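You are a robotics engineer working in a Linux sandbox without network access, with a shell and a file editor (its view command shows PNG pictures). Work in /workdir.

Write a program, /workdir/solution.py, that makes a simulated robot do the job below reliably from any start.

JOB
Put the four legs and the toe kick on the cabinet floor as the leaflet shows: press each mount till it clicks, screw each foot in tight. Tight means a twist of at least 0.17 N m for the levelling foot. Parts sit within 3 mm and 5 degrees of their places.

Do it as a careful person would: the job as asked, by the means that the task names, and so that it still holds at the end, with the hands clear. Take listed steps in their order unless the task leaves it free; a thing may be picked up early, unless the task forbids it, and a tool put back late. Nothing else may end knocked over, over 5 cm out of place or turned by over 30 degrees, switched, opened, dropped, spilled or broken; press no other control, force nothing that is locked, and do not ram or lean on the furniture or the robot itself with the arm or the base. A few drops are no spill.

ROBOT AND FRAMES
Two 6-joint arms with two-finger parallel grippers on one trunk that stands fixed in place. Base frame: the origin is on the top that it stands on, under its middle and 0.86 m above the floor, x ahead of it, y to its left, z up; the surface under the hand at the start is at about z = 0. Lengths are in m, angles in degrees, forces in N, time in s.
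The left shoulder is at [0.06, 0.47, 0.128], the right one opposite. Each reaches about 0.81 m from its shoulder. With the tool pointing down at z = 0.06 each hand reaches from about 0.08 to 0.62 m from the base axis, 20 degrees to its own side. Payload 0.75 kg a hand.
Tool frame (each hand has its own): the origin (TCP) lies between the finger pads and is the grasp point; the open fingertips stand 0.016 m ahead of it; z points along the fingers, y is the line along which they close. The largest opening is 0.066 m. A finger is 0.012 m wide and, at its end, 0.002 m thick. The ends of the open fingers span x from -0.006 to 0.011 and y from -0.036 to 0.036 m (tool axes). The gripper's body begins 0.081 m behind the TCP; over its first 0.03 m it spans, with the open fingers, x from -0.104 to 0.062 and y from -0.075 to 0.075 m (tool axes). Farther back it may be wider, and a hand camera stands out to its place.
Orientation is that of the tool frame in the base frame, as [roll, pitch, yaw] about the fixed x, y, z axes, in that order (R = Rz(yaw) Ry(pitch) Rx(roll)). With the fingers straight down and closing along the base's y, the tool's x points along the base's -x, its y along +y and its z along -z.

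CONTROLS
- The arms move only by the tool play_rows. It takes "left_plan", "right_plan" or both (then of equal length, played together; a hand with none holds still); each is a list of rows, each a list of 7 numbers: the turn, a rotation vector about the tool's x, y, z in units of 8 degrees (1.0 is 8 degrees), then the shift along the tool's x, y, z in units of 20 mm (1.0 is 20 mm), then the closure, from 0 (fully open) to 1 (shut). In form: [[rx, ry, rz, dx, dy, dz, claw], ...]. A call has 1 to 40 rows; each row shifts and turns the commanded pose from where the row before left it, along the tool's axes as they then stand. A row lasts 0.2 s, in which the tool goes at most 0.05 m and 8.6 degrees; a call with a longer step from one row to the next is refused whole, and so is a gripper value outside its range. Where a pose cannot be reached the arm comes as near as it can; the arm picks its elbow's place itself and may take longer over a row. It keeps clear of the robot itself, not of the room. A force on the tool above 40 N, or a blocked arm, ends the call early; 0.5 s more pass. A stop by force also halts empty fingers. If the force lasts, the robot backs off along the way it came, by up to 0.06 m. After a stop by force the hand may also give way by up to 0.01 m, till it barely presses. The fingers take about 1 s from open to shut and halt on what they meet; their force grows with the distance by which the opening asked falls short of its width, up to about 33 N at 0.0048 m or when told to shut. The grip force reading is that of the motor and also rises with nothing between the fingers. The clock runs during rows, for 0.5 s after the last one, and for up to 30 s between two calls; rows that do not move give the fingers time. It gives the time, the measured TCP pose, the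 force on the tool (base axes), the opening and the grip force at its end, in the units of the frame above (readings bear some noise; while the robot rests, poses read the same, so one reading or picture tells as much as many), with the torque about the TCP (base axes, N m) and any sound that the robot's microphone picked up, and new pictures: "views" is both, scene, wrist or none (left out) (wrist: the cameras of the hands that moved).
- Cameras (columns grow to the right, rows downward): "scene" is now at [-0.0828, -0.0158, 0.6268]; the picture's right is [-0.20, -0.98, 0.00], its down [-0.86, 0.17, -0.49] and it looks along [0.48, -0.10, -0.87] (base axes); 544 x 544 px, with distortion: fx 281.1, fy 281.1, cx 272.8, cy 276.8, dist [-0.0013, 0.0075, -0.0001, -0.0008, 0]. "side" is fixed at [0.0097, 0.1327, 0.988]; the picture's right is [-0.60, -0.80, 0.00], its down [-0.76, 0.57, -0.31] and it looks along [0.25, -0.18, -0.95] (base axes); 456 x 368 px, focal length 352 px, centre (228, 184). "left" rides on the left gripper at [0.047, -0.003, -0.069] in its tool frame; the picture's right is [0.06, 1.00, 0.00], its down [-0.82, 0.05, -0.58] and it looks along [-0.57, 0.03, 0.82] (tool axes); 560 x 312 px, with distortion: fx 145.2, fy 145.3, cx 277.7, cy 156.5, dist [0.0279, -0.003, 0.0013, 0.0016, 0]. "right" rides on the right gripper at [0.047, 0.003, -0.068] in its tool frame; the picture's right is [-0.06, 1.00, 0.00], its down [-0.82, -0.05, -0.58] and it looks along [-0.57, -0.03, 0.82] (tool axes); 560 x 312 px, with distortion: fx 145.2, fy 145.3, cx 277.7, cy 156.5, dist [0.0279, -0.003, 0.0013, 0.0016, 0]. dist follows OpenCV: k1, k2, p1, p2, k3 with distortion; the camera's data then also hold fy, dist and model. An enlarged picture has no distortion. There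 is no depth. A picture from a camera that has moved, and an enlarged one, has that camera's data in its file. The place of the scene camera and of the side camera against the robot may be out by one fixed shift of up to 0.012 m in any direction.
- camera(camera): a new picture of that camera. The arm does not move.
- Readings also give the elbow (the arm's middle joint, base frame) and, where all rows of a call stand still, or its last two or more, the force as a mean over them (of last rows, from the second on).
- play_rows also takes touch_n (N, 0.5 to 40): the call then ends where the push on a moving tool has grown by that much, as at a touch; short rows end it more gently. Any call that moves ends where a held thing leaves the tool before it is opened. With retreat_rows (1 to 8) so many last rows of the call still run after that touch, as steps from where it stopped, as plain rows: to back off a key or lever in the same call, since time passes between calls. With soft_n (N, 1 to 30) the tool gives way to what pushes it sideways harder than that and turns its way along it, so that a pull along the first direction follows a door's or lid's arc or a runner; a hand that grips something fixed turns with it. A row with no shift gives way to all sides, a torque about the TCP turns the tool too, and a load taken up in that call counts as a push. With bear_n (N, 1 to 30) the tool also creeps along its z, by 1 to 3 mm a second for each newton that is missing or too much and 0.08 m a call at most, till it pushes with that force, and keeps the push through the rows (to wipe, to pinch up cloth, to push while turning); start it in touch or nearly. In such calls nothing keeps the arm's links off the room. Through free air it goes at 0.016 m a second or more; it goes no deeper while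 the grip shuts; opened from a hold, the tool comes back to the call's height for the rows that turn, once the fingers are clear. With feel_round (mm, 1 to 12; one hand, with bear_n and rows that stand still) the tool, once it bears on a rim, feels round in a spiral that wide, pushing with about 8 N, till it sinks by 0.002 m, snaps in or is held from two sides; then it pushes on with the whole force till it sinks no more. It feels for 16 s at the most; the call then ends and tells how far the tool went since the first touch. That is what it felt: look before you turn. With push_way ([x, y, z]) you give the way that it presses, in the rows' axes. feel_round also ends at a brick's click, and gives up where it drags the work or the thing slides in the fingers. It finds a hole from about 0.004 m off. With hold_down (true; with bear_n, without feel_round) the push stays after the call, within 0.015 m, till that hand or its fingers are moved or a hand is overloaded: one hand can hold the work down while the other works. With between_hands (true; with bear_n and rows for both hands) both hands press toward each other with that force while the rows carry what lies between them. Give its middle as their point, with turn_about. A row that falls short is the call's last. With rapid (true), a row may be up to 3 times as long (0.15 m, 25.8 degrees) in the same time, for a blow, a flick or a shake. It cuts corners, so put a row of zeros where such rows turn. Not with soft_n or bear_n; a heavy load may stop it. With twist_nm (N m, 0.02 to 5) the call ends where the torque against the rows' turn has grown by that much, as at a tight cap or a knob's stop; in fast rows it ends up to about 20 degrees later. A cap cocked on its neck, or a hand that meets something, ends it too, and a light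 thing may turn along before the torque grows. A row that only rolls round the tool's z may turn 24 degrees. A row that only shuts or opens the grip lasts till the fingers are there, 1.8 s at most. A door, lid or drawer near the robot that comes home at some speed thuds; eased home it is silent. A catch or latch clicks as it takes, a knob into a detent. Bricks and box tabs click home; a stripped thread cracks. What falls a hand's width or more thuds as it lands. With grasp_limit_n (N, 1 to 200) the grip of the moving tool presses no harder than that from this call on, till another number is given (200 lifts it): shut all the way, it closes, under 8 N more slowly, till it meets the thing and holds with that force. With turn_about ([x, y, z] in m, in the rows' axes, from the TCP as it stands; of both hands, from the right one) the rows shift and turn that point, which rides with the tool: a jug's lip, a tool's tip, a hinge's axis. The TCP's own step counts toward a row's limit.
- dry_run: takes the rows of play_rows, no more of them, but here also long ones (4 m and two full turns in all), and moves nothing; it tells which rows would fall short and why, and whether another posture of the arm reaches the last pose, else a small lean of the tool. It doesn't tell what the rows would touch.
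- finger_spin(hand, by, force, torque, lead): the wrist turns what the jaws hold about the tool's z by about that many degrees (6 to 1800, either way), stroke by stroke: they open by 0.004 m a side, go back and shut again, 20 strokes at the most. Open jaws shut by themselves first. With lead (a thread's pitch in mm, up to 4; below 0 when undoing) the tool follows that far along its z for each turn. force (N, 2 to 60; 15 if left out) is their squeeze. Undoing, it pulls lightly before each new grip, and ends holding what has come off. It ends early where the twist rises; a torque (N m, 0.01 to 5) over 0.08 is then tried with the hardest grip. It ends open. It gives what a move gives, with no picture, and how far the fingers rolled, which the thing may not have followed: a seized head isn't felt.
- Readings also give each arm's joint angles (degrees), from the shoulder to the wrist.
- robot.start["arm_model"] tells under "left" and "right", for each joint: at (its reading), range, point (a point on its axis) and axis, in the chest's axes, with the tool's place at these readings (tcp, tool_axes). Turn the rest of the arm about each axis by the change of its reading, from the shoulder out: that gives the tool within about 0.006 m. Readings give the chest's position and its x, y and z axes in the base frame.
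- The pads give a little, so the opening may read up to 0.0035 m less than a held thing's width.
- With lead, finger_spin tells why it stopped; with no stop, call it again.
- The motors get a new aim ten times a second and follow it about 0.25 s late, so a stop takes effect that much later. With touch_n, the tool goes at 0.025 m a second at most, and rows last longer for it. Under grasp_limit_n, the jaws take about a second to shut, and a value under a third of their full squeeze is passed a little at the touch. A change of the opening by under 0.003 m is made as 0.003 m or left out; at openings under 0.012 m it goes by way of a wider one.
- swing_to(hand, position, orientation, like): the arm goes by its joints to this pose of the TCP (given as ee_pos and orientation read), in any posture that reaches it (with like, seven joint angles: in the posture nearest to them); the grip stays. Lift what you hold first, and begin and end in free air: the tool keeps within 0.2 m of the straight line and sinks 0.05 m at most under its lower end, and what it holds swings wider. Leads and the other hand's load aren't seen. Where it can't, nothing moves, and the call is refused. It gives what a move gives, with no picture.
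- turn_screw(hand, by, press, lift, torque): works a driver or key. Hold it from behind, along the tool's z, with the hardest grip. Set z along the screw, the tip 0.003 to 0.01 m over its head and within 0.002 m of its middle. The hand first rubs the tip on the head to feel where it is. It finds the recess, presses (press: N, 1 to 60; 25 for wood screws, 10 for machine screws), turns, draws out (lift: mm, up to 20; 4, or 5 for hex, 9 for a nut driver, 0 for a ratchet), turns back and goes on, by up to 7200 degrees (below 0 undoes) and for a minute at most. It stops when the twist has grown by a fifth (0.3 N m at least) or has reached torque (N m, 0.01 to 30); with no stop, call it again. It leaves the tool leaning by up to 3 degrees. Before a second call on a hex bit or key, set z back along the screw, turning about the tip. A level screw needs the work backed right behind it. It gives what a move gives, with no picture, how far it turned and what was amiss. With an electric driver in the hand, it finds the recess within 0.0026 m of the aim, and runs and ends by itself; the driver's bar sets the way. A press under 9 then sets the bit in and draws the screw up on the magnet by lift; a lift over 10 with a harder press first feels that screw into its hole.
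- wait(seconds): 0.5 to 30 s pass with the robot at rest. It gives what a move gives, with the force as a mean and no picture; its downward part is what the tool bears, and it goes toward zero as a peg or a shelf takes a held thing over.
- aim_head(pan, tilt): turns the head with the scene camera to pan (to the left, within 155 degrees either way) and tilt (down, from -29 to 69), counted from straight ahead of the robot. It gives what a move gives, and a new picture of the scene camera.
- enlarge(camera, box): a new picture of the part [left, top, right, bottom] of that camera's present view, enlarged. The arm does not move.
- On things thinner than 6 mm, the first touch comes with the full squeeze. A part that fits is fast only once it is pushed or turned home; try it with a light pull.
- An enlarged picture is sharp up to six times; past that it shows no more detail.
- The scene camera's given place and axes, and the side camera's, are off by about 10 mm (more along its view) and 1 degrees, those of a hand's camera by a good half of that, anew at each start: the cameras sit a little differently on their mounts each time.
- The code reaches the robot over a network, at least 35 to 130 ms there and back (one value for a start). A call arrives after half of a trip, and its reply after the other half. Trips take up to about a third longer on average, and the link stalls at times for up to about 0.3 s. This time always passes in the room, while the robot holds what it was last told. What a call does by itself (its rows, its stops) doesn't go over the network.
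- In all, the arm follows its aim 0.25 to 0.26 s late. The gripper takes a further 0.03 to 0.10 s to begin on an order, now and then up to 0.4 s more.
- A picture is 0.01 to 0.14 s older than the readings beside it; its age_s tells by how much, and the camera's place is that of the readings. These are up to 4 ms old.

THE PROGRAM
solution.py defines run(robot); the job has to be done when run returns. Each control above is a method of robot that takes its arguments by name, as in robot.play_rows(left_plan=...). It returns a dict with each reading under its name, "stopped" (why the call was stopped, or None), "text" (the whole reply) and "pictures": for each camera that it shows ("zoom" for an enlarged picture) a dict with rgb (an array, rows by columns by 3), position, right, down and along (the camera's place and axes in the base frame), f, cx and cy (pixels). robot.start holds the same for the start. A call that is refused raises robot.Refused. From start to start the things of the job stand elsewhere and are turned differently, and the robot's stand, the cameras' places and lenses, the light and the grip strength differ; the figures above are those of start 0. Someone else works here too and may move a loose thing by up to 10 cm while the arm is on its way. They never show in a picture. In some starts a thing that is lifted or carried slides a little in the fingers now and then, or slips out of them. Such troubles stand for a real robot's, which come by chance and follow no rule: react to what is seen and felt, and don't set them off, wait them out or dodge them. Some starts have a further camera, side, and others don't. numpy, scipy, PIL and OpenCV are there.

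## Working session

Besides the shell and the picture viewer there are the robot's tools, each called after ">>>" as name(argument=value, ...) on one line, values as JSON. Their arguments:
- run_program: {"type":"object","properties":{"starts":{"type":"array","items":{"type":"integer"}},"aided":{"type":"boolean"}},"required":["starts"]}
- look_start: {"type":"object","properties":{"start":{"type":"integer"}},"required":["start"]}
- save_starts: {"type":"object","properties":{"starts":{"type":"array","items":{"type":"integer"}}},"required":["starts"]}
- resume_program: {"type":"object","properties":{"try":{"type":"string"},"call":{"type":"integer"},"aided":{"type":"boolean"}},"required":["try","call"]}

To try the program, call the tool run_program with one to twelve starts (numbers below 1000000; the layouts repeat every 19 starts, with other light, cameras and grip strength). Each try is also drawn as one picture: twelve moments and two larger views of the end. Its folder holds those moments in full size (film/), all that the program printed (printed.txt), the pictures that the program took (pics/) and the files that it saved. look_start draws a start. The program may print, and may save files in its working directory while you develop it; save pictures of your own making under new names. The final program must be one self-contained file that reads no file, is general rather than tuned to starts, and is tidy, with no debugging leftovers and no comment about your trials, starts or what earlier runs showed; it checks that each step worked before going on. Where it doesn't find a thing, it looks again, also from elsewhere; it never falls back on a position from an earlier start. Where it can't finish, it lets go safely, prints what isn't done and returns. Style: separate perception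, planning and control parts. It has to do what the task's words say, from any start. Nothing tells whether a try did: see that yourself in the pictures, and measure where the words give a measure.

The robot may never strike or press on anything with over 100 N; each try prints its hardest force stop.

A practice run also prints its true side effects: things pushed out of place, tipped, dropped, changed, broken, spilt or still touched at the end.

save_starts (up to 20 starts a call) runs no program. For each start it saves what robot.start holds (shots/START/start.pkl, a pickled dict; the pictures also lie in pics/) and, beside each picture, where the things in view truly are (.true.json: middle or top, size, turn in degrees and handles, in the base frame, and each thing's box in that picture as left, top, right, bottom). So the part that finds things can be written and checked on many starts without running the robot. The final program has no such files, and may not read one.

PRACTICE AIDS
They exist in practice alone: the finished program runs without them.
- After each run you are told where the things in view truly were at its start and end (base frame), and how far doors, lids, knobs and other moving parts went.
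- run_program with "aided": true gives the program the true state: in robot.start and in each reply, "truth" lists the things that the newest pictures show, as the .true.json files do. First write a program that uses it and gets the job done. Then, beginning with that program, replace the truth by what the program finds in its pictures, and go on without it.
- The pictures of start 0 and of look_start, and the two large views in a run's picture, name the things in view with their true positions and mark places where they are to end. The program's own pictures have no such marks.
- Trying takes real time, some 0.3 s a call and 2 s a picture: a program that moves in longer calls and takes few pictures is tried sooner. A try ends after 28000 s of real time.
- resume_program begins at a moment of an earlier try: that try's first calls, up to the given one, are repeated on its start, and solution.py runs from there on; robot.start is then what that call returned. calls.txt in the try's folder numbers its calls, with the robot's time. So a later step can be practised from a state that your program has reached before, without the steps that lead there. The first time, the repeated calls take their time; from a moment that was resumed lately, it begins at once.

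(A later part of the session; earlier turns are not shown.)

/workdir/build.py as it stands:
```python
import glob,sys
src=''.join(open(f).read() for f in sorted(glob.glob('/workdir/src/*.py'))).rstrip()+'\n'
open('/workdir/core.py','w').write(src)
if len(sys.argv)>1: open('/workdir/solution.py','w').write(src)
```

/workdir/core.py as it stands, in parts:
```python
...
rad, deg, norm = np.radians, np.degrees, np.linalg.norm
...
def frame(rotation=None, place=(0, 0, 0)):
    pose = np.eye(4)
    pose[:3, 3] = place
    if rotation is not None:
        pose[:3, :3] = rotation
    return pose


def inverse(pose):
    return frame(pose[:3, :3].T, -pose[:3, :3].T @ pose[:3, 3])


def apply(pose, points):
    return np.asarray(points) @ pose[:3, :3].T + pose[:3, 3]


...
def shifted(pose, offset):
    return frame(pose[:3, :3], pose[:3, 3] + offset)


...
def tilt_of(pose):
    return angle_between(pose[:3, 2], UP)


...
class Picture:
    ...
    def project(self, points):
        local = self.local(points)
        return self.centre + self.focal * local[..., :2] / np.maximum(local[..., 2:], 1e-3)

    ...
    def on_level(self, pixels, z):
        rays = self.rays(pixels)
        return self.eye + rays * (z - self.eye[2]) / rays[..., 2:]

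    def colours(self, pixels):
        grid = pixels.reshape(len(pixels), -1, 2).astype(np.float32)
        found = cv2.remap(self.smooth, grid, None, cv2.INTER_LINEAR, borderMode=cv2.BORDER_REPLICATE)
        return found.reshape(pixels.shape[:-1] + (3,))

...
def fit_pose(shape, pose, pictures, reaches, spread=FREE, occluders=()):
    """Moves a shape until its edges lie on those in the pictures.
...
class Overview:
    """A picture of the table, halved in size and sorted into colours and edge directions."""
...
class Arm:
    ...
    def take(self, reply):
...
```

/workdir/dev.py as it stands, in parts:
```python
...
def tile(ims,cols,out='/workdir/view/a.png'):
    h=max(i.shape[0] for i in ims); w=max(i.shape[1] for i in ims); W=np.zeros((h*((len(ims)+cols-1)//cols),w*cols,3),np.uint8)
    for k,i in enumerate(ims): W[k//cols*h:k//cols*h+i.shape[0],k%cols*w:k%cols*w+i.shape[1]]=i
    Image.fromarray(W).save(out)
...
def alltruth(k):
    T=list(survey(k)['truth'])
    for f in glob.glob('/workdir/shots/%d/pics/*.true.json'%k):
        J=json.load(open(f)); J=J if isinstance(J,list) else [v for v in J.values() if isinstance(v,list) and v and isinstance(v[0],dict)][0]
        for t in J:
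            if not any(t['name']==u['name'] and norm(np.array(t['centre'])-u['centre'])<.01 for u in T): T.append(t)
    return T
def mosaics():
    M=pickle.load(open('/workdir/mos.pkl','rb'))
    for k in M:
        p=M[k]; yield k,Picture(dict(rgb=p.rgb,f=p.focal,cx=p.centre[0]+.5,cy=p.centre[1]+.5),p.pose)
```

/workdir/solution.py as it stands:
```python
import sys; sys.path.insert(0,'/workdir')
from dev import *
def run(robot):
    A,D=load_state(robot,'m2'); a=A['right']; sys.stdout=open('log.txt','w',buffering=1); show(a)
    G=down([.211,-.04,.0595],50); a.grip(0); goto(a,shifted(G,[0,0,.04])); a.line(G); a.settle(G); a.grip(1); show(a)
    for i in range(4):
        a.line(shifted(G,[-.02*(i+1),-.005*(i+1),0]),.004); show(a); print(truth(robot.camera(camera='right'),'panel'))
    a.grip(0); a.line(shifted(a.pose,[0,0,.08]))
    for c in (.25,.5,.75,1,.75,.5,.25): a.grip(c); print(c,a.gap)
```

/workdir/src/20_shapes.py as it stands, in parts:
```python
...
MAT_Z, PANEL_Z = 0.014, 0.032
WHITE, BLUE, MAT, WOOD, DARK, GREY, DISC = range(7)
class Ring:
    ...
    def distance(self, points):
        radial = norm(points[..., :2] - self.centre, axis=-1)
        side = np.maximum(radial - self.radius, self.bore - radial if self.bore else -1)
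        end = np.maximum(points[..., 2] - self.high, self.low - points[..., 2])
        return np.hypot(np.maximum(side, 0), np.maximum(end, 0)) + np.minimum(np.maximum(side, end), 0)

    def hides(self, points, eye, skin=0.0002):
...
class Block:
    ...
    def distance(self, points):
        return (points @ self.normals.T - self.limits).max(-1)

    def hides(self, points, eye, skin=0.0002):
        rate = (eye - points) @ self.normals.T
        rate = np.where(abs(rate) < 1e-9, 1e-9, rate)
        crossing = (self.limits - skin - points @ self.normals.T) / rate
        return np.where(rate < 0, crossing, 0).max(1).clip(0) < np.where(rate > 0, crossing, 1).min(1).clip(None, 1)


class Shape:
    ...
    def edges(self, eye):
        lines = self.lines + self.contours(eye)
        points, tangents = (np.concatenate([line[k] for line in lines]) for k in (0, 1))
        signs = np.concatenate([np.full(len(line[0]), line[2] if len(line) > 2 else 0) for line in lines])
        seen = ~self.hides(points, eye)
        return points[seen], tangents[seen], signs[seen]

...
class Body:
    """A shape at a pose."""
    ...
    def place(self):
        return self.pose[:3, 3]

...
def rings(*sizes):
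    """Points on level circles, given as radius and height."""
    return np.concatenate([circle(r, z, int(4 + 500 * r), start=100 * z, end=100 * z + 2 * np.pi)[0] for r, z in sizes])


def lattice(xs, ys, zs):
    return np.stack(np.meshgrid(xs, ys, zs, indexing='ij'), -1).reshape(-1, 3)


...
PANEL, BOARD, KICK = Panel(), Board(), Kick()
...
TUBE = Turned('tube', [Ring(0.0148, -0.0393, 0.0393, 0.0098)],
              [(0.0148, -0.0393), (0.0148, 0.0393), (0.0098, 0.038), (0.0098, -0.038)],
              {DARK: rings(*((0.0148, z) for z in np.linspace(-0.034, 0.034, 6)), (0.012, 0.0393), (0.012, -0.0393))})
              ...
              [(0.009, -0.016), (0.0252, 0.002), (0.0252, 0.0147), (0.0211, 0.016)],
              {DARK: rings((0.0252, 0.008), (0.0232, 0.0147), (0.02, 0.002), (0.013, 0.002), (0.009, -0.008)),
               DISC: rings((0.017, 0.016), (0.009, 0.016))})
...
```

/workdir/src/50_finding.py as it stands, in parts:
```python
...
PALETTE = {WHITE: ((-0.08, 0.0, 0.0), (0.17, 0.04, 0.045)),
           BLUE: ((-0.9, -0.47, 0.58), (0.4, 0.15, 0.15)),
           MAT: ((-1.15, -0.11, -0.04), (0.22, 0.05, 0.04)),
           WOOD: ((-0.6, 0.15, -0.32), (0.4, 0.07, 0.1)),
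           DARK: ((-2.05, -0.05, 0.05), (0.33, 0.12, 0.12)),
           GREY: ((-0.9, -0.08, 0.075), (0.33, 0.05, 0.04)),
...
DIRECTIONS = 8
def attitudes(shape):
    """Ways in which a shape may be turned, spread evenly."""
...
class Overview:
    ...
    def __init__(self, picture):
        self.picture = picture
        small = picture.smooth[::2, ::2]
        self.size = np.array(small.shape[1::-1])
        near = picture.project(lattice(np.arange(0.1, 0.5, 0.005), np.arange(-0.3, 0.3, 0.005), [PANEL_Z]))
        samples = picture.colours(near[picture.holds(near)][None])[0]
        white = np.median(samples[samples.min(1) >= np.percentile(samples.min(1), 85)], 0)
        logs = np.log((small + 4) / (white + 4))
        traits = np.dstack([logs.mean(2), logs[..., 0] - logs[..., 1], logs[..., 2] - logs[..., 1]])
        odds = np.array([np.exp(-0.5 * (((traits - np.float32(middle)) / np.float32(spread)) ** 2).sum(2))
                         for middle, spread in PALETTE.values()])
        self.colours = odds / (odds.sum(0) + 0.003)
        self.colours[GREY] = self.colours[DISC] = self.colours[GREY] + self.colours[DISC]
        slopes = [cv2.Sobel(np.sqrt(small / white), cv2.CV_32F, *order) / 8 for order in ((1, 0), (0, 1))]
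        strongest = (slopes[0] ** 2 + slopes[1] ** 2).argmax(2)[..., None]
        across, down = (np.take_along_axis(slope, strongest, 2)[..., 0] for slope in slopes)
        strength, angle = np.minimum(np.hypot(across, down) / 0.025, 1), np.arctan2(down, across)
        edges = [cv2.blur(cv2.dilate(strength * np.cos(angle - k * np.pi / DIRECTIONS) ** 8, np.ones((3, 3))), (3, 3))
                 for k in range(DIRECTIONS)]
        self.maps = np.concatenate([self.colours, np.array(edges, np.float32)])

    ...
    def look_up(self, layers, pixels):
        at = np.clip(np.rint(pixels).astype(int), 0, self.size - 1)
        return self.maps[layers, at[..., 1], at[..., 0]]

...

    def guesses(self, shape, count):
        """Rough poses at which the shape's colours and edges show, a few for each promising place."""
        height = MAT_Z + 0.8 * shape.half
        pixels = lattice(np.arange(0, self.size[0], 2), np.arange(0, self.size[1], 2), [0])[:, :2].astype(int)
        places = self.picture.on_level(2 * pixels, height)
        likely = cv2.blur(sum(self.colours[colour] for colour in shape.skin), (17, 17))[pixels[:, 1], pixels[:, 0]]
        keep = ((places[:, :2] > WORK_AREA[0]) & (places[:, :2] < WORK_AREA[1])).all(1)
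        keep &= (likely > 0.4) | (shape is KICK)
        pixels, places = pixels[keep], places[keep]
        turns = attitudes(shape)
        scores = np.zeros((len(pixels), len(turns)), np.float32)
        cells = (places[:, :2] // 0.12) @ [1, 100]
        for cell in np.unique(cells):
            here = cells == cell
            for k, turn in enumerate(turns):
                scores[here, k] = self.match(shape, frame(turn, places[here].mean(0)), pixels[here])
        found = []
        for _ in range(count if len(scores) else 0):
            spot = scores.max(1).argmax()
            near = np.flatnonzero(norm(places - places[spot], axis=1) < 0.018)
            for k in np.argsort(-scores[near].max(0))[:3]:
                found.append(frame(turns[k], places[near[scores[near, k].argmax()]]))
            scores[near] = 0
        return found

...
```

```bash
cd /workdir && export OMP_NUM_THREADS=1 && python build.py && (python t8.py 0 1 2 3 4 5 6 7 8 > a1.txt & python t8.py 9 10 11 12 13 14 15 16 17 18 > a2.txt; wait; cat a1.txt a2.txt)
```

```text
0 panel 0.97 [-3. -5.  4.] 0.2 board 0.56 [-1.75  1.72] -0.0 t 1.7 t 16.2 13 minq 0.37
     foot q 0.37 [0.473, -0.348, 0.032] 0 [ 2. -4. -0.] dtilt 10
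1 panel 0.74 [ -5. -12.   0.] 0.2 board 0.46 [ 0.1  -1.41] -1.3 t 1.4 t 16.6 13 minq 0.43
     tube q 0.65 [0.504, -0.267, 0.054] 0 [ 11.  -5. -14.] dtilt 2
     foot q 0.47 [0.419, 0.157, 0.032] 0 [-1. -4. -1.] dtilt 3
     foot q 0.45 [0.419, 0.157, 0.032] 0 [-352.  323.   -3.] dtilt 129
     foot q 0.43 [0.419, -0.237, 0.032] 0 [-0.  0. -0.] dtilt 10
2 panel 0.97 [3. 4. 6.] 0.0 board 0.48 [-1.25  1.26] 0.0 t 1.3 t 16.3 13 minq 0.40
     foot q 0.44 [0.3, 0.187, 0.03] 0 [-230.  311.   -2.] dtilt 136
     toe kick q 0.40 [0.512, -0.04, 0.054] 0 [-121.   23.   33.] dtilt 9
3 panel 0.97 [-10.  -6.  -9.] 1.0 board 0.60 [-1.7  -1.87] -0.0 t 1.5 t 16.0 13 minq 0.47
     tube q 0.62 [0.478, 0.264, 0.054] 0 [13.  6.  2.] dtilt 26
     foot q 0.52 [0.419, 0.257, 0.032] 0 [-348.  222.   -5.] dtilt 141
     foot q 0.48 [0.473, 0.318, 0.032] 0 [ 1.  1. -1.] dtilt 0
     foot q 0.47 [0.419, 0.257, 0.032] 0 [12.  5.  5.] dtilt 66
4 panel 0.97 [ 2. -6.  9.] 0.3 board 0.52 [-1.37 -1.64] -0.0 t 1.3 t 16.1 13 minq 0.32
     tube q 0.69 [0.33, -0.207, 0.054] 0 [ 27. -15.  -1.] dtilt 41
     tube q 0.58 [0.268, 0.183, 0.054] 0 [-18. -11.   1.] dtilt 31
     foot q 0.48 [0.419, 0.207, 0.032] 0 [ 2.  0. -2.] dtilt 1
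     foot q 0.43 [0.465, 0.33, 0.017] 49 [-394.  166.   12.] dtilt 76
     foot q 0.32 [0.473, -0.248, 0.032] 0 [ 2. -1. -1.] dtilt 6
5 panel 0.97 [-5.  7. -2.] -0.4 board 0.38 [-0.86  2.35] -0.0 t 1.4 t 15.9 13 minq 0.44
     foot q 0.44 [0.402, -0.187, 0.032] 0 [ 4.  1. -1.] dtilt 4
6 panel 0.97 [-9. 19. 14.] 0.6 board 0.57 [-1.33 -0.49] 0.1 t 1.2 t 15.7 13 minq 0.38
     mount q 0.70 [0.155, -0.253, 0.034] 27 [-3.  1.  3.] dtilt 8
     foot q 0.45 [0.452, 0.338, 0.017] 50 [-387.  149.   12.] dtilt 82
     foot q 0.40 [0.401, -0.193, 0.032] 0 [-0. -2. -0.] dtilt 17
     foot q 0.38 [0.401, -0.193, 0.032] 0 [-336. -304.   -3.] dtilt 131
7 panel 0.94 [-5. -1. 12.] -0.0 board 0.49 [-0.28  1.74] 0.0 t 1.4 t 16.3 13 minq 0.50
     tube q 0.69 [0.427, 0.272, 0.054] 0 [-20. -12.   1.] dtilt 34
     tube q 0.65 [0.37, 0.273, 0.054] 0 [-302.  206.  -16.] dtilt 44
     foot q 0.52 [0.477, -0.265, 0.031] 4 [-152.  -43.   -6.] dtilt 84
     foot q 0.50 [0.477, -0.265, 0.031] 4 [-408. -231.   -2.] dtilt 124
8 panel 0.96 [ 0. -7. 16.] 0.6 board 0.66 [-1.88 -2.12] 0.0 t 1.3 t 15.0 13 minq 0.36
     tube q 0.62 [0.357, 0.334, 0.054] 0 [-290.  144.  -15.] dtilt 42
     foot q 0.55 [0.385, -0.198, 0.03] 0 [-52.  71.  10.] dtilt 87
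     foot q 0.48 [0.415, 0.254, 0.032] 0 [ 1.  1. -1.] dtilt 1
     foot q 0.40 [0.498, 0.325, 0.032] 1 [ 1.  2. -1.] dtilt 0
     foot q 0.36 [0.385, -0.198, 0.03] 0 [2. 1. 1.] dtilt 4
9 panel 0.98 [-8. -5. 16.] -0.6 board 0.51 [-1.27 -0.7 ] 0.2 t 1.3 t 16.9 13 minq 0.33
     tube q 0.59 [0.584, 0.24, 0.042] 41 [-14.  -3.  10.] dtilt 7
     foot q 0.45 [0.436, 0.248, 0.031] 5 [-370.  249.   -3.] dtilt 129
     toe kick q 0.33 [0.512, 0.06, 0.054] 0 [-172.  400.  -12.] dtilt 3
10 panel 0.97 [3. 0. 0.] -0.2 board 0.55 [-1.74 -2.45] -0.3 t 1.3 t 15.8 13 minq 0.29
     tube q 0.60 [0.219, -0.21, 0.054] 0 [  6.  -5. -15.] dtilt 1
     foot q 0.45 [0.469, 0.257, 0.032] 0 [-394.  223.   -5.] dtilt 141
     foot q 0.29 [0.523, -0.198, 0.032] 0 [ 2. -3. -1.] dtilt 6
11 panel 0.97 [ -5.  21. -10.] 0.7 board 0.55 [-1.85 -2.01] -0.0 t 1.3 t 16.4 13 minq 0.29
     foot q 0.49 [0.473, -0.198, 0.032] 0 [ 2. -0. -2.] dtilt 1
     foot q 0.45 [0.419, 0.257, 0.032] 0 [-351.  241.   -4.] dtilt 138
     foot q 0.29 [0.419, 0.257, 0.032] 0 [ 2.  0. -2.] dtilt 1
12 panel 0.98 [ 7. 10. -4.] 0.9 board 0.52 [-1.75  0.86] 0.0 t 1.4 t 16.3 13 minq 0.48
     tube q 0.68 [0.35, 0.263, 0.054] 0 [-15. -12.   1.] dtilt 29
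     tube q 0.65 [0.496, -0.184, 0.054] 0 [ 13.  -6. -14.] dtilt 1
     foot q 0.48 [0.472, 0.27, 0.032] 0 [ 4. -0. -2.] dtilt 0
13 panel 0.97 [ 3. -2. 17.] 0.3 board 0.53 [-1.19 -1.22] 0.1 t 1.5 t 16.2 13 minq 0.45
     tube q 0.72 [0.4, 0.273, 0.054] 0 [-333.  205.  -15.] dtilt 42
     foot q 0.62 [0.441, -0.271, 0.031] 5 [-372. -207.   -3.] dtilt 129
     tube q 0.59 [0.361, 0.198, 0.054] 0 [5. 2. 1.] dtilt 9
     mount q 0.58 [0.284, 0.292, 0.036] 3 [260. 199. -10.] dtilt 41
     toe kick q 0.45 [0.459, 0.019, 0.054] 0 [-110.  -15.   20.] dtilt 1
14 panel 0.97 [-21.  -3.   0.] -0.8 board 0.50 [-1.51  2.85] -0.0 t 1.4 t 15.8 13 minq 0.46
     foot q 0.47 [0.425, 0.205, 0.032] 0 [-368.  290.   -3.] dtilt 130
     foot q 0.46 [0.503, -0.265, 0.031] 6 [ 17.  -4. -14.] dtilt -1
15 panel 0.98 [-17.  -1.   1.] -0.2 board 0.58 [-1.68  2.01] -0.0 t 1.3 t 16.1 13 minq 0.39
     foot q 0.47 [0.419, 0.157, 0.032] 0 [-353.  340.   -3.] dtilt 131
     toe kick q 0.46 [0.462, -0.04, 0.054] 0 [-1.  0.  1.] dtilt 1
     foot q 0.39 [0.419, 0.157, 0.032] 0 [-0. -1.  0.] dtilt 11
16 panel 0.97 [-7.  8. 12.] 1.1 board 0.55 [-1.44  1.03] -0.1 t 1.5 t 16.0 13 minq 0.43
     tube q 0.69 [0.201, 0.236, 0.054] 0 [  8.   5. -15.] dtilt 1
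     foot q 0.60 [0.466, 0.309, 0.03] 0 [-391.  168.   -2.] dtilt 137
     toe kick q 0.43 [0.495, 0.037, 0.054] 0 [-1. -1. -0.] dtilt 1
17 panel 0.96 [-2. 16. -7.] -0.1 board 0.60 [-1.48  2.14] 0.0 t 1.4 t 14.8 13 minq 0.44
     tube q 0.62 [0.349, 0.096, 0.054] 0 [-281.  382.  -15.] dtilt 42
     tube q 0.57 [0.349, 0.096, 0.054] 0 [0. 0. 2.] dtilt 12
     foot q 0.50 [0.469, 0.107, 0.032] 0 [ 6.  1. -0.] dtilt 10
     foot q 0.44 [0.469, 0.107, 0.032] 0 [64. 15. 11.] dtilt 117
     foot q 0.44 [0.469, -0.287, 0.032] 0 [ 6. -2. -0.] dtilt 11
18 panel 0.97 [ 15.   6. -13.] 0.3 board 0.62 [-1.94 -2.54] -0.0 t 1.3 t 14.7 13 minq 0.28
     tube q 0.55 [0.398, 0.337, 0.054] 0 [ 17.  12. -20.] dtilt 83
     foot q 0.50 [0.538, -0.114, 0.03] 0 [-0.  1.  1.] dtilt 0
     foot q 0.40 [0.524, -0.185, 0.032] 0 [ 2. -0. -1.] dtilt 1
     foot q 0.37 [0.463, 0.269, 0.032] 0 [-387.  231.  -13.] dtilt 171
     foot q 0.28 [0.463, 0.269, 0.032] 0 [ 1.  1. -1.] dtilt 1
```

```bash
cd /workdir && cat t3.py | head -40; cat survey.py | head -60; python - <<'E'
from dev import *
for k,p in mosaics():
    if k in (0,9): Image.fromarray(p.rgb).save('view/m%d.png'%k); print(p.rgb.shape)
E
```

```text
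from dev import *
import sys
def fingers(pose,gap):
    out=[]
    for s in (1,-1):
        N=[[0,0,1],[0,-s,-.075],[0,s,.42],[1,0,.36],[-1,0,.36],[0,0,-1]]
        g=gap/2-.001
        Lm=[.017,-g-.075*.016,gap/2+.003+.42*.016,.0095+.36*.016,.0045+.36*.016,.06]
        out.append(Body(Shape('f',[Block(N,Lm)]),pose))
    return out
L=loadrec('018_start11'); F=loadrec('013_start11'); M=loadrec('011_start11'); T=loadrec('012_start11')
def mk(kind,x):
    if kind=='mount': return Turned('mount',[Ring(.0075,-.0195,x[1]-.0005),Ring(x[0],x[1],x[2]),Ring(x[3],x[2],x[4],x[5])],[(x[0],x[1]),(x[0],x[2]),(x[3],x[4]),(x[5],x[6])])
    if kind=='tube': return Turned('tube',[Ring(x[0],-x[1],x[1],x[2])],[(x[0],-x[1]),(x[0],x[1]),(x[2],x[3])])
    if kind=='foot': return Turned('foot',[Ring(.009,-.016,x[1]),Ring(x[0],x[1],x[2])],[(x[0],x[1]),(x[0],x[2]),(x[3],.016)])
sets={'mount':([.028,-.009,-.004,.02015,.0187,.0152,.0177],[(L[0],[.203,-.137,.0345]),(L[8],[.257,.318,.0345]),(L[3],[.336,-.04,.041]),(L[11],[.336,.16,.041]),(L[1],[.203,-.137,.0345]),(L[9],[.257,.318,.0345]),(L[2],None),(L[10],None)]),
'tube':([.0148,.0395,.0093,.0387],[(L[4],[.364,-.138,.054]),(L[12],[.297,.234,.054]),(L[5],[.364,-.138,.054]),(L[13],[.297,.234,.054]),(L[6],None),(L[14],None)]),
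'foot':([.0252,.002,.0148,.021],[(F[1],[.419,-.137,.032]),(F[2],[.419,-.137,.032]),(F[3],[.419,-.137,.032]),(F[4],None),(F[5],None)])}
off={'mount':.0185,'tube':.032,'foot':.022}
ims=[]
for kind,(x,S) in sets.items():
    x=np.array(x); poses=[frame(None,p if p is not None else e['pose'][:3,3]-[0,0,off[kind]]) for e,p in S]; x0=x.copy()
    spreads=[np.r_[.005,.005,.0004 if p is not None else .003,.03,.03,.01] for e,p in S]; pri=[p.copy() for p in poses]
    for it,reach in enumerate([.004,.002,.001,.001,.0007,.0007]):
        sh=mk(kind,x); obs=[]
        for k,(e,_) in enumerate(S):
            pic=e['pics'][1]; occ=fingers(e['pose'],e['gap'])
            if it<2: poses[k]=fit_pose(sh,pri[k] if it==0 else poses[k],[pic],(reach,reach/2),spreads[k],occ)[0]; continue
            eye=apply(inverse(poses[k]),pic.eye); lines=sh.lines+sh.contours(eye); counts=[len(l[0]) for l in lines]
            P=np.concatenate([l[0] for l in lines]); Tn=np.concatenate([l[1] for l in lines]); W=apply(poses[k],P)
            ok=~sh.hides(P,eye)&pic.holds(pic.project(W))
            for o in occ: ok&=~o.hides(W,pic.eye)
            sc=pic.focal/np.median(pic.local(W)[:,2]); px,ac,st=pic.edges_near(W[ok],Tn[ok]@poses[k][:3,:3].T,np.zeros(ok.sum()),max(int(reach*sc),2))
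            obs.append((pic,ok,px,ac,np.clip((st-.04)/.12,0,1),counts,eye))
        if it<2: continue
        def pts(x,counts,eye):
            sh=mk(kind,x); lines=sh.lines+sh.contours(eye); out=[]
            for l,c,j in zip(lines,counts,range(99)):
                p=l[0]
                if j<len(sh.lines): out.append(circle(norm(p[0,:2]),p[0,2],c)[0])
import sys; sys.path.insert(0,'/workdir')
from lib import *
def run(robot):
    log=[]; out=open('log.txt','w')
    H={h:Arm(robot,h) for h in SG}
    for h in H: H[h].jmove(PARK[h])
    r=robot.aim_head(pan=0,tilt=58); wide=r['pictures']['scene']; truth=r['truth']
    tiles=[robot.enlarge(camera='scene',box=[u,v,u+136,v+136])['pictures']['zoom'] for v in (150,280) for u in (8,138,268,398)]
    parts=[(t,zoom(robot,'scene',wide,t['centre'],46)) for t in truth if t['name'] in('leg mount','leg tube','levelling foot') and (t['tilt']>10 or np.random.rand()<.25)]
    c=np.array([t for t in truth if 'panel' in t['name']][0]['centre'])
    for h in H:
        a=H[h]
        for i,q in enumerate(calposes(h,c)):
            a.jmove(q,rest=1); log.append(dict(kind='hand',h=h,aim=a.aim,r={k:v for k,v in a.r.items() if k!='pictures'},pics=[robot.enlarge(camera=h,box=b)['pictures']['zoom'] for b in ([0,0,560,312],[130,0,430,167])]))
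            print(h,np.round(deg(a.aim-a.q),2),[k for k in a.r if 'reach' in k or 'clear' in k],file=out)
        q=calposes(h,c)[0]; a.jmove(q); T=fk(h,q); T[2,3]=.125; T[:2,3]=c[:2]+np.array([np.random.uniform(-.06,.02),-.09*SG[h]])
        a.jmove(ik(h,T),rest=1); st=[(a.aim,a.q,a.r['time'])]; rg=np.random.default_rng(int(abs(c[1])*1e4+c[0]*1e3)+SG[h]); k=rg.integers(3)
        if k==0: seq=[np.full(6,x) for x in [.1]*14+[-.1]*22+[.2]*10]
        elif k==1: seq=[rg.choice([-1,1],6)*rg.choice([.1,.2,.4,.8,1.2],6) for _ in range(45)]
        else: seq=[np.full(6,x) for x in [1.5,.2,.2,0,0,-1,-.3,-.3,-.3,0,.5,.5,.3,.3,0,0,-1.5,0,0,1.5,0,0,-.7,0,-.7,0,.7,0,.7,0]]
        for d in seq:
            q=a.aim+rad(d)*[1,-1,-1,1,1,1]
            if fk(h,q)[2,3]<.105: q=a.aim-rad(d)*[1,-1,-1,1,1,1]
            a.follow([q,q]); st.append((a.aim,a.q,a.r['time']))
        log.append(dict(kind='servo',h=h,k=k,st=st)); a.jmove(ik(h,T),rest=1)
        for cl in (0,.5,1):
            a.grip(cl); log.append(dict(kind='finger',h=h,r={k:v for k,v in a.r.items() if k!='pictures'},pics=[robot.enarge(camera=h,box=b)['pictures']['zoom'] if 0 else robot.enlarge(camera=h,box=b)['pictures']['zoom'] for b in ([190,100,370,200],)]))
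        if abs(c[1]-.06)<.002 and abs(c[0]-.283)<.002:
            a.grip(0)
            for cl,yaw,pitch,roll in [(0,0,0,0),(0,45,0,0),(0,90,0,0),(0,135,0,0),(0,180,0,0),(0,90,0,-35),(0,90,35,-20),(0,0,35,0),(1,0,35,0),(1,0,0,0),(1,90,0,0),(1,90,0,-35),(1,-60,0,0)]:
                G=down([c[0]-.06,c[1]-.03*SG[h],.16],yaw*SG[h],pitch,roll*SG[h]); q=ik(h,G)
                if q is None or abs(q[5])>3 or q[4]>2.15: continue
                a.claw=cl; a.jmove(q,rest=4); log.append(dict(kind='look',h=h,r={k:v for k,v in a.r.items() if k!='pictures'},pics=[zoom(robot,'scene',wide,(a.T@[0,0,z,1])[:3],w) for z,w in((-.03,46),(-.08,110))]))
        a.grip(0); a.jmove(calposes(h,c)[0]); a.jmove(PARK[h])
    pickle.dump(dict(log=log,start=robot.start,wide=wide,tiles=tiles,parts=parts,truth=truth),open('log.pkl','wb'))
(851, 1678, 3)
(879, 1734, 3)
```

View /workdir/view/m9.png

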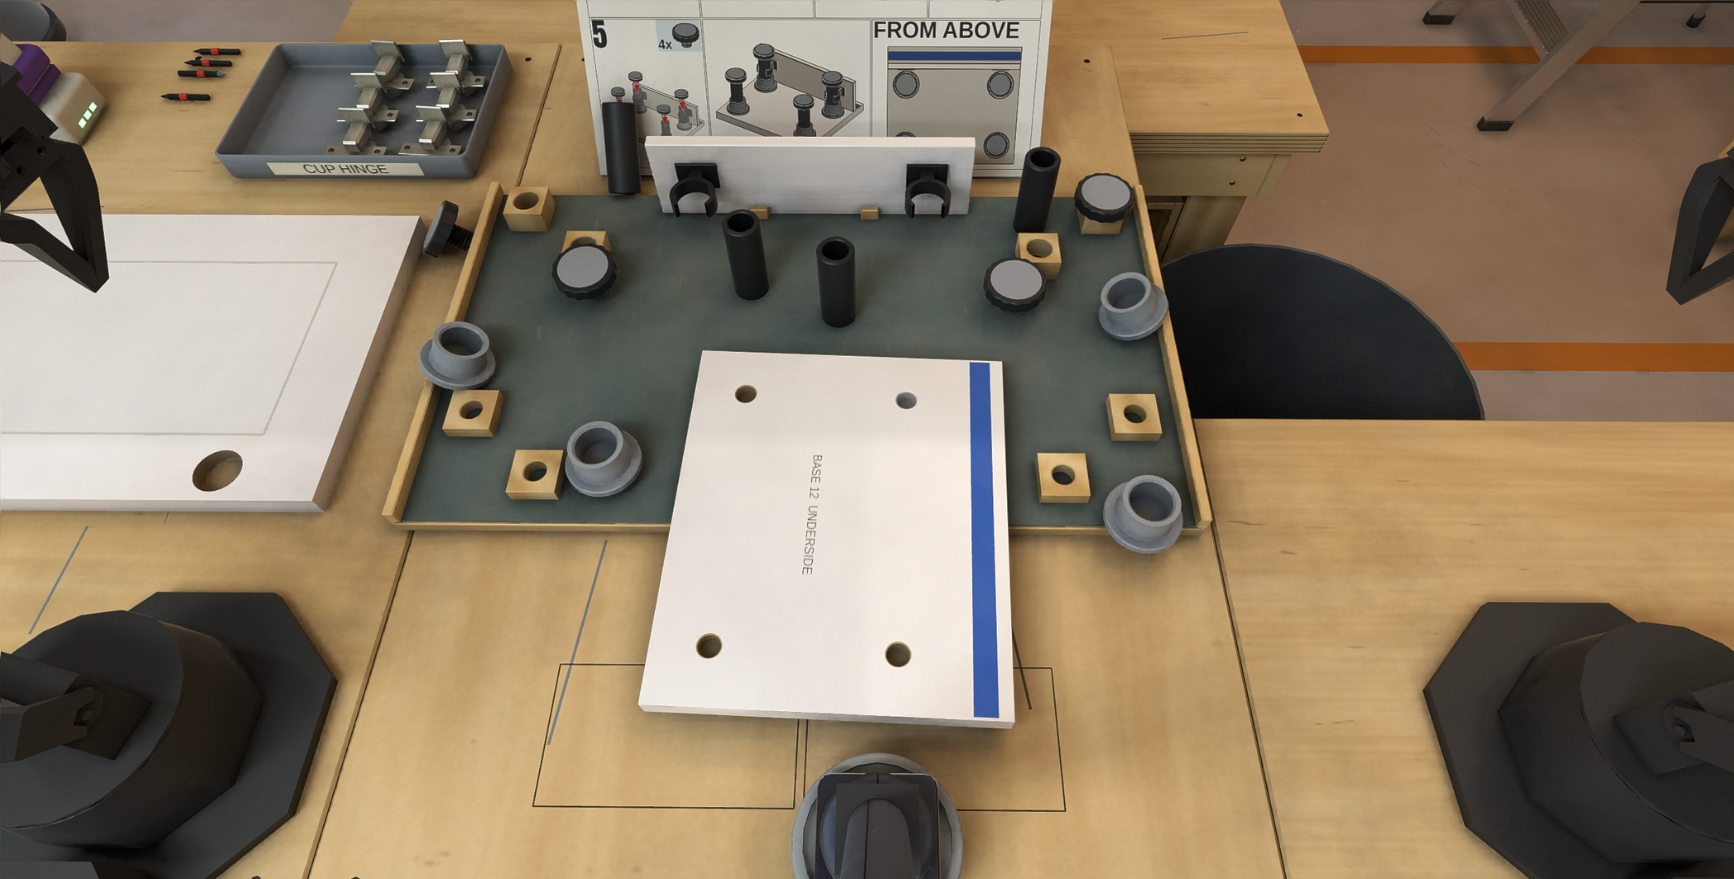

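View /workdir/view/m0.png

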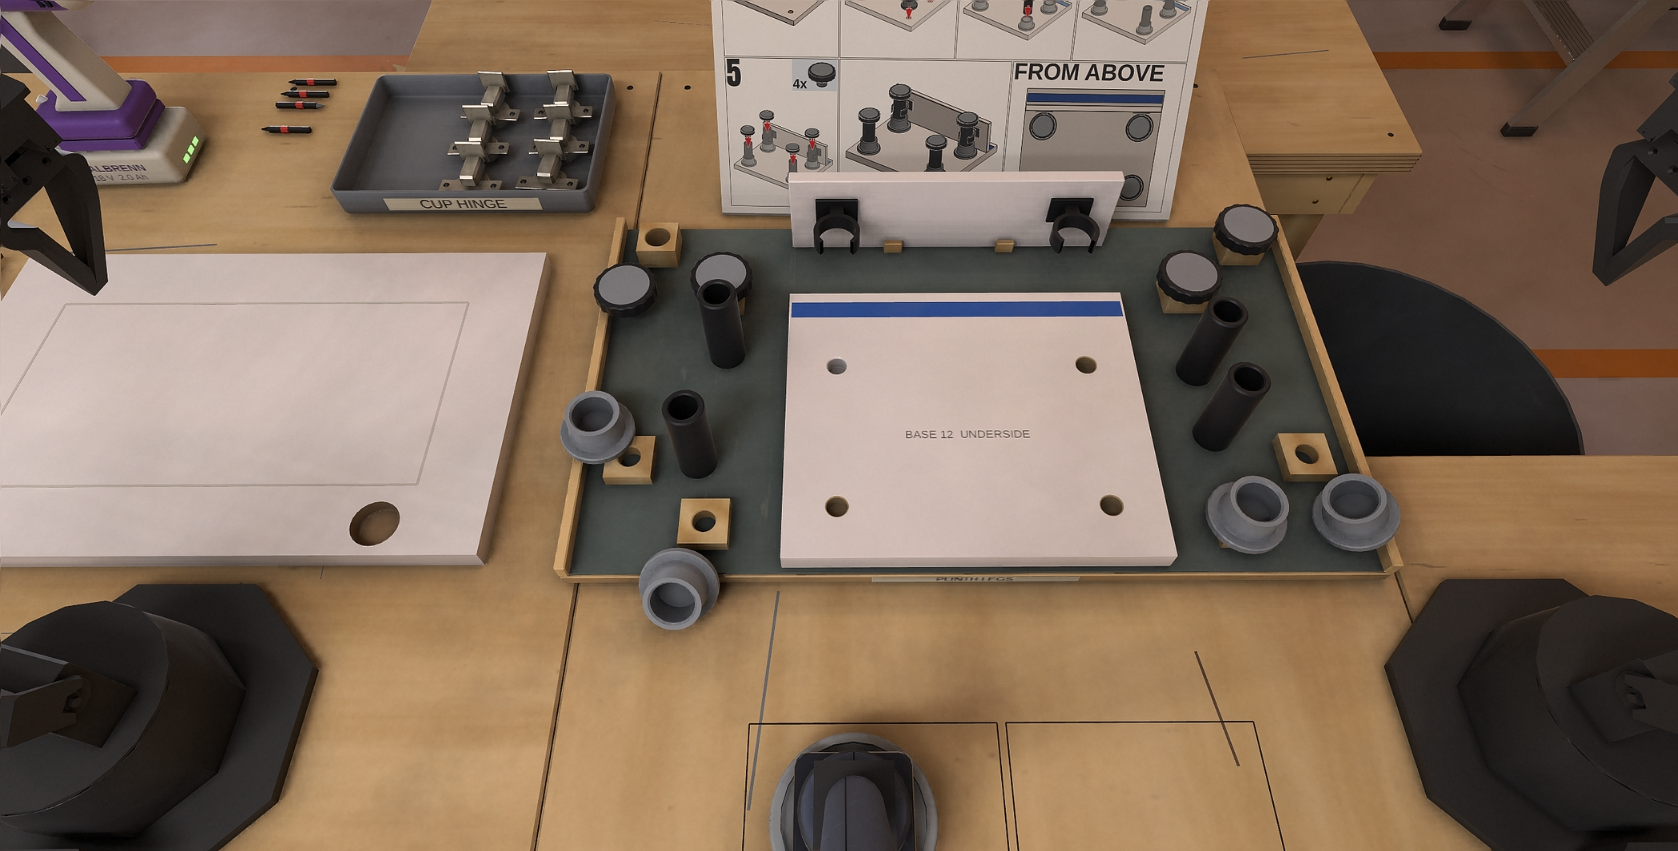

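```bash
cd /workdir && export OMP_NUM_THREADS=1 && cat > t9.py <<'E'
from dev import *
ims=[];rows=[]
LUT=np.array([[255,255,255],[0,0,255],[0,140,60],[220,160,40],[0,0,0],[255,0,255],[0,0,0]])
for k,p in mosaics():
    if k not in (0,4,8,10,11,15,17,18): continue
    O=Overview(p); T=alltruth(k)
    C=np.einsum('kij,kc->ijc',O.colours[:6],LUT[:6]-128.)+128
    C=cv2.resize(C.clip(0,255).astype(np.uint8),None,fx=2,fy=2,interpolation=cv2.INTER_NEAREST)
    for t in [t for t in T if 'foot' in t['name']][:3]:
        u,v=p.project(np.array(t['centre'])).astype(int)
        ims+= [cv2.resize(I[v-60:v+60,u-60:u+60],(200,200)) for I in (p.rgb,C)]
tile(ims,8)
E
python t9.py
```

```text
(no output)
```

View /workdir/view/a.png

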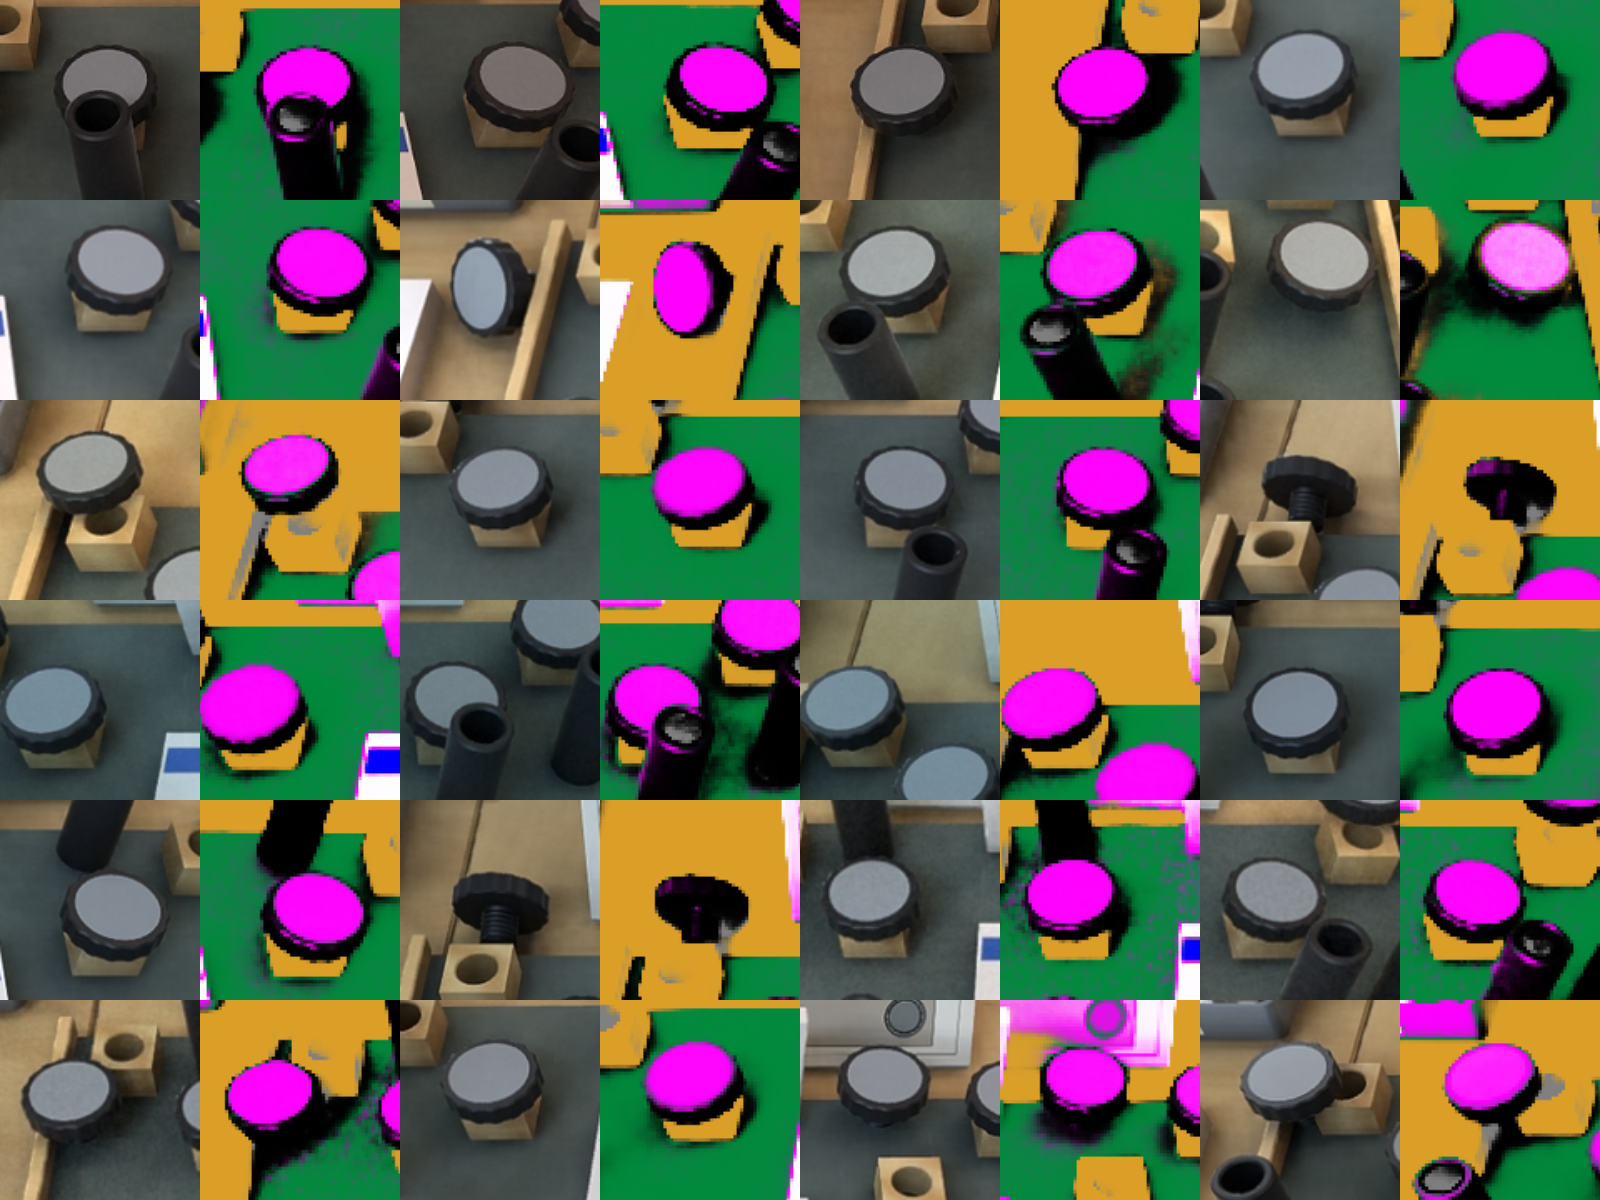

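```bash
cd /workdir && export OMP_NUM_THREADS=1 && python - <<'E'
import re
s=open('src/20_shapes.py').read()
s=s.replace("{DARK: rings((0.0252, 0.008), (0.0232, 0.0147), (0.02, 0.002), (0.013, 0.002), (0.009, -0.008)),","{DARK: rings((0.0252, 0.007), (0.0252, 0.011), (0.02, 0.002), (0.013, 0.002), (0.009, -0.006)),")
open('src/20_shapes.py','w').write(s)
s=open('src/50_finding.py').read()
a=s.index("    def guesses(self"); 
s=s[:a]+'''    def guesses(self, shape, count, allowed):
        """Rough poses at which the shape's colours and edges show, a few for each promising place."""
        pixels = lattice(np.arange(0, self.size[0], 2), np.arange(0, self.size[1], 2), [0])[:, :2].astype(int)
        places = self.picture.on_level(2 * pixels, MAT_Z + 0.9 * shape.half)
        likely = cv2.blur(sum(self.colours[colour] for colour in shape.skin), (17, 17))[pixels[:, 1], pixels[:, 0]]
        keep = allowed(places) & ((likely > 0.4) | (shape is KICK))
        pixels, places = pixels[keep], places[keep]
        turns = attitudes(shape)
        scores = np.zeros((len(pixels), len(turns)), np.float32)
        cells = (places[:, :2] // 0.12) @ [1, 100]
        for cell in np.unique(cells):
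            here = cells == cell
            for k, turn in enumerate(turns):
                scores[here, k] = self.match(shape, frame(turn, places[here].mean(0)), pixels[here])
        found = []
        for _ in range(count if len(scores) else 0):
            spot = scores.max(1).argmax()
            if scores[spot].max() < 0.1:
                break
            near = np.flatnonzero(norm(places - places[spot], axis=1) < 0.018)
            for k in {0, *np.argsort(-scores[near].max(0))[:3]}:
                found.append(frame(turns[k], places[near[scores[near, k].argmax()]]))
            scores[near] = 0
        return found

    def match(self, shape, pose, pixels):
        """How well the shape, looking as it does at this pose, matches at each of the pixels."""
        eye, middle = apply(inverse(pose), self.picture.eye), self.pixels(pose[:3, 3])
        stride = np.array([1, self.size[0]])

        def mean(layers, points, where):
            offsets = layers * self.size.prod() + np.rint(self.pixels(apply(pose, points)) - middle).astype(int) @ stride
            return self.maps.take((where @ stride)[:, None] + offsets, mode='clip').mean(1)

        spots, colours = shape.spots(eye)
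        score = np.min([mean(colour, spots[colours == colour], pixels)
                        for colour in shape.skin if (colours == colour).sum() > 3], 0)
        fair = score > 0.45
        if fair.any():
            points, tangents = (values[::2] for values in shape.edges(eye)[:2])
            along = self.pixels(apply(pose, points + 1e-4 * tangents)) - self.pixels(apply(pose, points))
            directions = np.rint(np.arctan2(along[:, 0], -along[:, 1]) * DIRECTIONS / np.pi).astype(int) % DIRECTIONS
            score[fair] *= mean(len(PALETTE) + directions, points, pixels[fair])
        return score * fair

    def colour_share(self, body, occluders):
        """The share of the body's skin that shows the right colour, and the share that is in sight."""
        spots, colours = body.shape.spots(apply(inverse(body.pose), self.picture.eye))
        spots = apply(body.pose, spots)
        seen = ~np.any([other.hides(spots, self.picture.eye) for other in occluders] + [np.zeros(len(spots))], 0)
        right = self.look_up(colours, self.pixels(spots))
        shares = [right[seen & (colours == colour)] for colour in body.shape.skin]
        return min([share.mean() for share in shares if len(share) > 3], default=0), seen.mean()


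def resting(shape, pose, eye, grounds):
    """The pose, moved along the line of sight until the shape first touches one of the grounds."""
    ray, points = pose[:3, 3] - eye, apply(pose, shape.points)
    ways = []
    for ground in grounds:
        way = (ground.place[2] - points[:, 2]) / ray[2]
        landed = apply(inverse(ground.pose), points + way[:, None] * ray)
        ways.extend(way[ground.shape.pieces[0].distance(landed) < 0.0005])
    return shifted(pose, ray * min(ways))


def plausibility(body):
    """A tube that neither stands nor lies has to lean on something, which is rare."""
    tilt = min(tilt_of(body.pose), 180 - tilt_of(body.pose))
    return 0.8 if (body.shape is TUBE and 7 < tilt < 80) or (body.shape is KICK and tilt > 4) else 1.0


def overlap(body, other):
    """Whether two bodies take up the same room."""
    return (norm(body.place - other.place) < 0.024 or (other.distance(body.points) < -0.001).mean() > 0.12
            or (body.distance(other.points) < -0.001).mean() > 0.12)


def find_parts(overview, wanted, grounds, known):
    """Finds loose things on and round the board, up to the wanted number of each shape."""
    picture, spread = overview.picture, np.r_[0.02, 0.02, 0.002, 0.3, 0.3, 0.3]
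    board = next(ground for ground in grounds if ground.shape is BOARD)

    def allowed(places):
        beyond = abs(apply(inverse(board.pose), places)[:, :2]) - BOARD.HALF
        return (beyond.max(1) < 0.12) & (np.hypot(places[:, 0] - 0.04, abs(places[:, 1]) - 0.47) > 0.125)

    def judged(body, occluders, reaches):
        pose, share, _ = fit_pose(body.shape, body.pose, [picture], reaches, spread, occluders)
        body = Body(body.shape, resting(body.shape, pose, picture.eye, grounds))
        colour, in_sight = overview.colour_share(body, occluders)
        return share * colour * in_sight ** 0.3 * plausibility(body) * allowed(body.place[None])[0], body

    rated = [judged(Body(shape, resting(shape, pose, picture.eye, grounds)), known, (0.006, 0.004, 0.0025, 0.0015))
             for shape, count in wanted.items() if count for pose in overview.guesses(shape, 2 * count + 3, allowed)]
    found = []
    while rated:
        quality, best = max(rated, key=lambda pair: pair[0])
        if quality < 0.25:
            break
        rated = [pair for pair in rated if pair[1] is not best]
        if sum(body.shape is best.shape for body in found) < wanted[best.shape] and not any(
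                overlap(best, other) for other in known + found):
            best.quality = quality
            found.append(best)
            rated = [judged(body, known + found, (0.003, 0.0015)) if best.hides(body.points, picture.eye).any()
                     else (quality, body) for quality, body in rated if not overlap(body, best)]
    return found


'''
s=s.replace("self.maps = np.concatenate([self.colours, np.array(edges, np.float32)])","self.maps = np.array([cv2.dilate(layer, np.ones((2, 2))) for layer in self.colours] + edges, np.float32)")
open('src/50_finding.py','w').write(s)
E
cat > all8.sh <<'E'
export OMP_NUM_THREADS=1; python build.py && (python t8.py 0 1 2 3 4 5 6 7 8 > a1.txt & python t8.py 9 10 11 12 13 14 15 16 17 18 > a2.txt; wait; cat a1.txt a2.txt)
E
sed -i "s/print(k,'panel %.2f'%sh.*end=' ')/print(k,end=' ')/" t8.py; sh all8.sh
```

```text
0 t 16.5 13 minq 0.54
     foot q 0.54 [0.419, -0.287, 0.032] 0 [ 0.  0. -0.] dtilt 9
1 t 18.6 13 minq 0.54
     foot q 0.58 [0.419, 0.157, 0.032] 0 [-2. -4. -1.] dtilt 12
2 t 15.7 13 minq 0.41
     toe kick q 0.41 [0.512, -0.04, 0.054] 0 [-116.  -46.   21.] dtilt 3
3 t 17.8 13 minq 0.54
     foot q 0.54 [0.519, -0.195, 0.021] 65 [-5.  2.  9.] dtilt -0
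4 t 16.3 13 minq 0.52
5 t 15.3 13 minq 0.60
6 t 14.9 13 minq 0.43
     foot q 0.43 [0.452, 0.338, 0.017] 50 [163.  22.  12.] dtilt 71
7 t 16.0 13 minq 0.55
     tube q 0.58 [0.37, 0.273, 0.054] 0 [ 28. -22.  -1.] dtilt 41
8 t 16.4 13 minq 0.34
     foot q 0.46 [0.415, 0.254, 0.032] 0 [-2.  2.  0.] dtilt 12
     foot q 0.41 [0.385, -0.198, 0.03] 0 [2. 1. 1.] dtilt 4
     foot q 0.34 [0.488, -0.203, 0.031] 4 [1. 1. 0.] dtilt 3
9 t 16.4 13 minq 0.33
     tube q 0.54 [0.584, 0.24, 0.042] 41 [-14.  -3.  10.] dtilt 7
     foot q 0.46 [0.499, 0.386, 0.017] 50 [-1.  1.  0.] dtilt -2
     toe kick q 0.33 [0.512, 0.06, 0.054] 0 [-172.  400.  -12.] dtilt 3
10 t 12.3 13 minq 0.49
     foot q 0.60 [0.569, 0.312, 0.023] 72 [-3. -4.  6.] dtilt -3
     foot q 0.57 [0.469, 0.257, 0.032] 0 [ 6.  3. -0.] dtilt 10
     foot q 0.49 [0.523, -0.198, 0.032] 0 [ 2. -3. -1.] dtilt 6
11 t 14.7 13 minq 0.54
12 t 18.6 13 minq 0.63
     foot q 0.63 [0.512, -0.252, 0.022] 67 [-7.  0.  7.] dtilt -3
13 t 15.0 13 minq 0.45
     tube q 0.54 [0.119, -0.254, 0.015] 90 [-6.  7. 15.] dtilt -26
     toe kick q 0.45 [0.459, 0.019, 0.054] 0 [-110.  -15.   20.] dtilt 1
14 t 13.6 13 minq 0.55
     foot q 0.61 [0.425, 0.205, 0.032] 0 [-2.  0. -1.] dtilt 10
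     foot q 0.55 [0.422, -0.189, 0.032] 0 [ 1.  1. -1.] dtilt 9
15 t 13.4 13 minq 0.50
     foot q 0.61 [0.419, 0.157, 0.032] 0 [-0. -1. -0.] dtilt 10
     toe kick q 0.50 [0.462, -0.04, 0.054] 0 [-1.  0.  0.] dtilt 1
16 t 14.0 13 minq 0.47
     tube q 0.71 [0.408, -0.216, 0.054] 0 [ 17.  -8. -20.] dtilt 82
     mount q 0.70 [0.22, 0.36, 0.024] 38 [-3. -5.  6.] dtilt -8
     foot q 0.58 [0.454, 0.234, 0.032] 0 [14.  6.  5.] dtilt 69
     toe kick q 0.47 [0.495, 0.037, 0.054] 0 [-1. -1. -0.] dtilt 1
17 t 17.6 13 minq 0.57
     foot q 0.61 [0.469, -0.287, 0.032] 0 [ 6. -2. -0.] dtilt 11
     foot q 0.60 [0.469, 0.107, 0.032] 0 [ 6.  1. -0.] dtilt 10
18 t 19.7 13 minq 0.54
     tube q 0.62 [0.398, 0.337, 0.054] 0 [ 18.  13. -20.] dtilt 83
```

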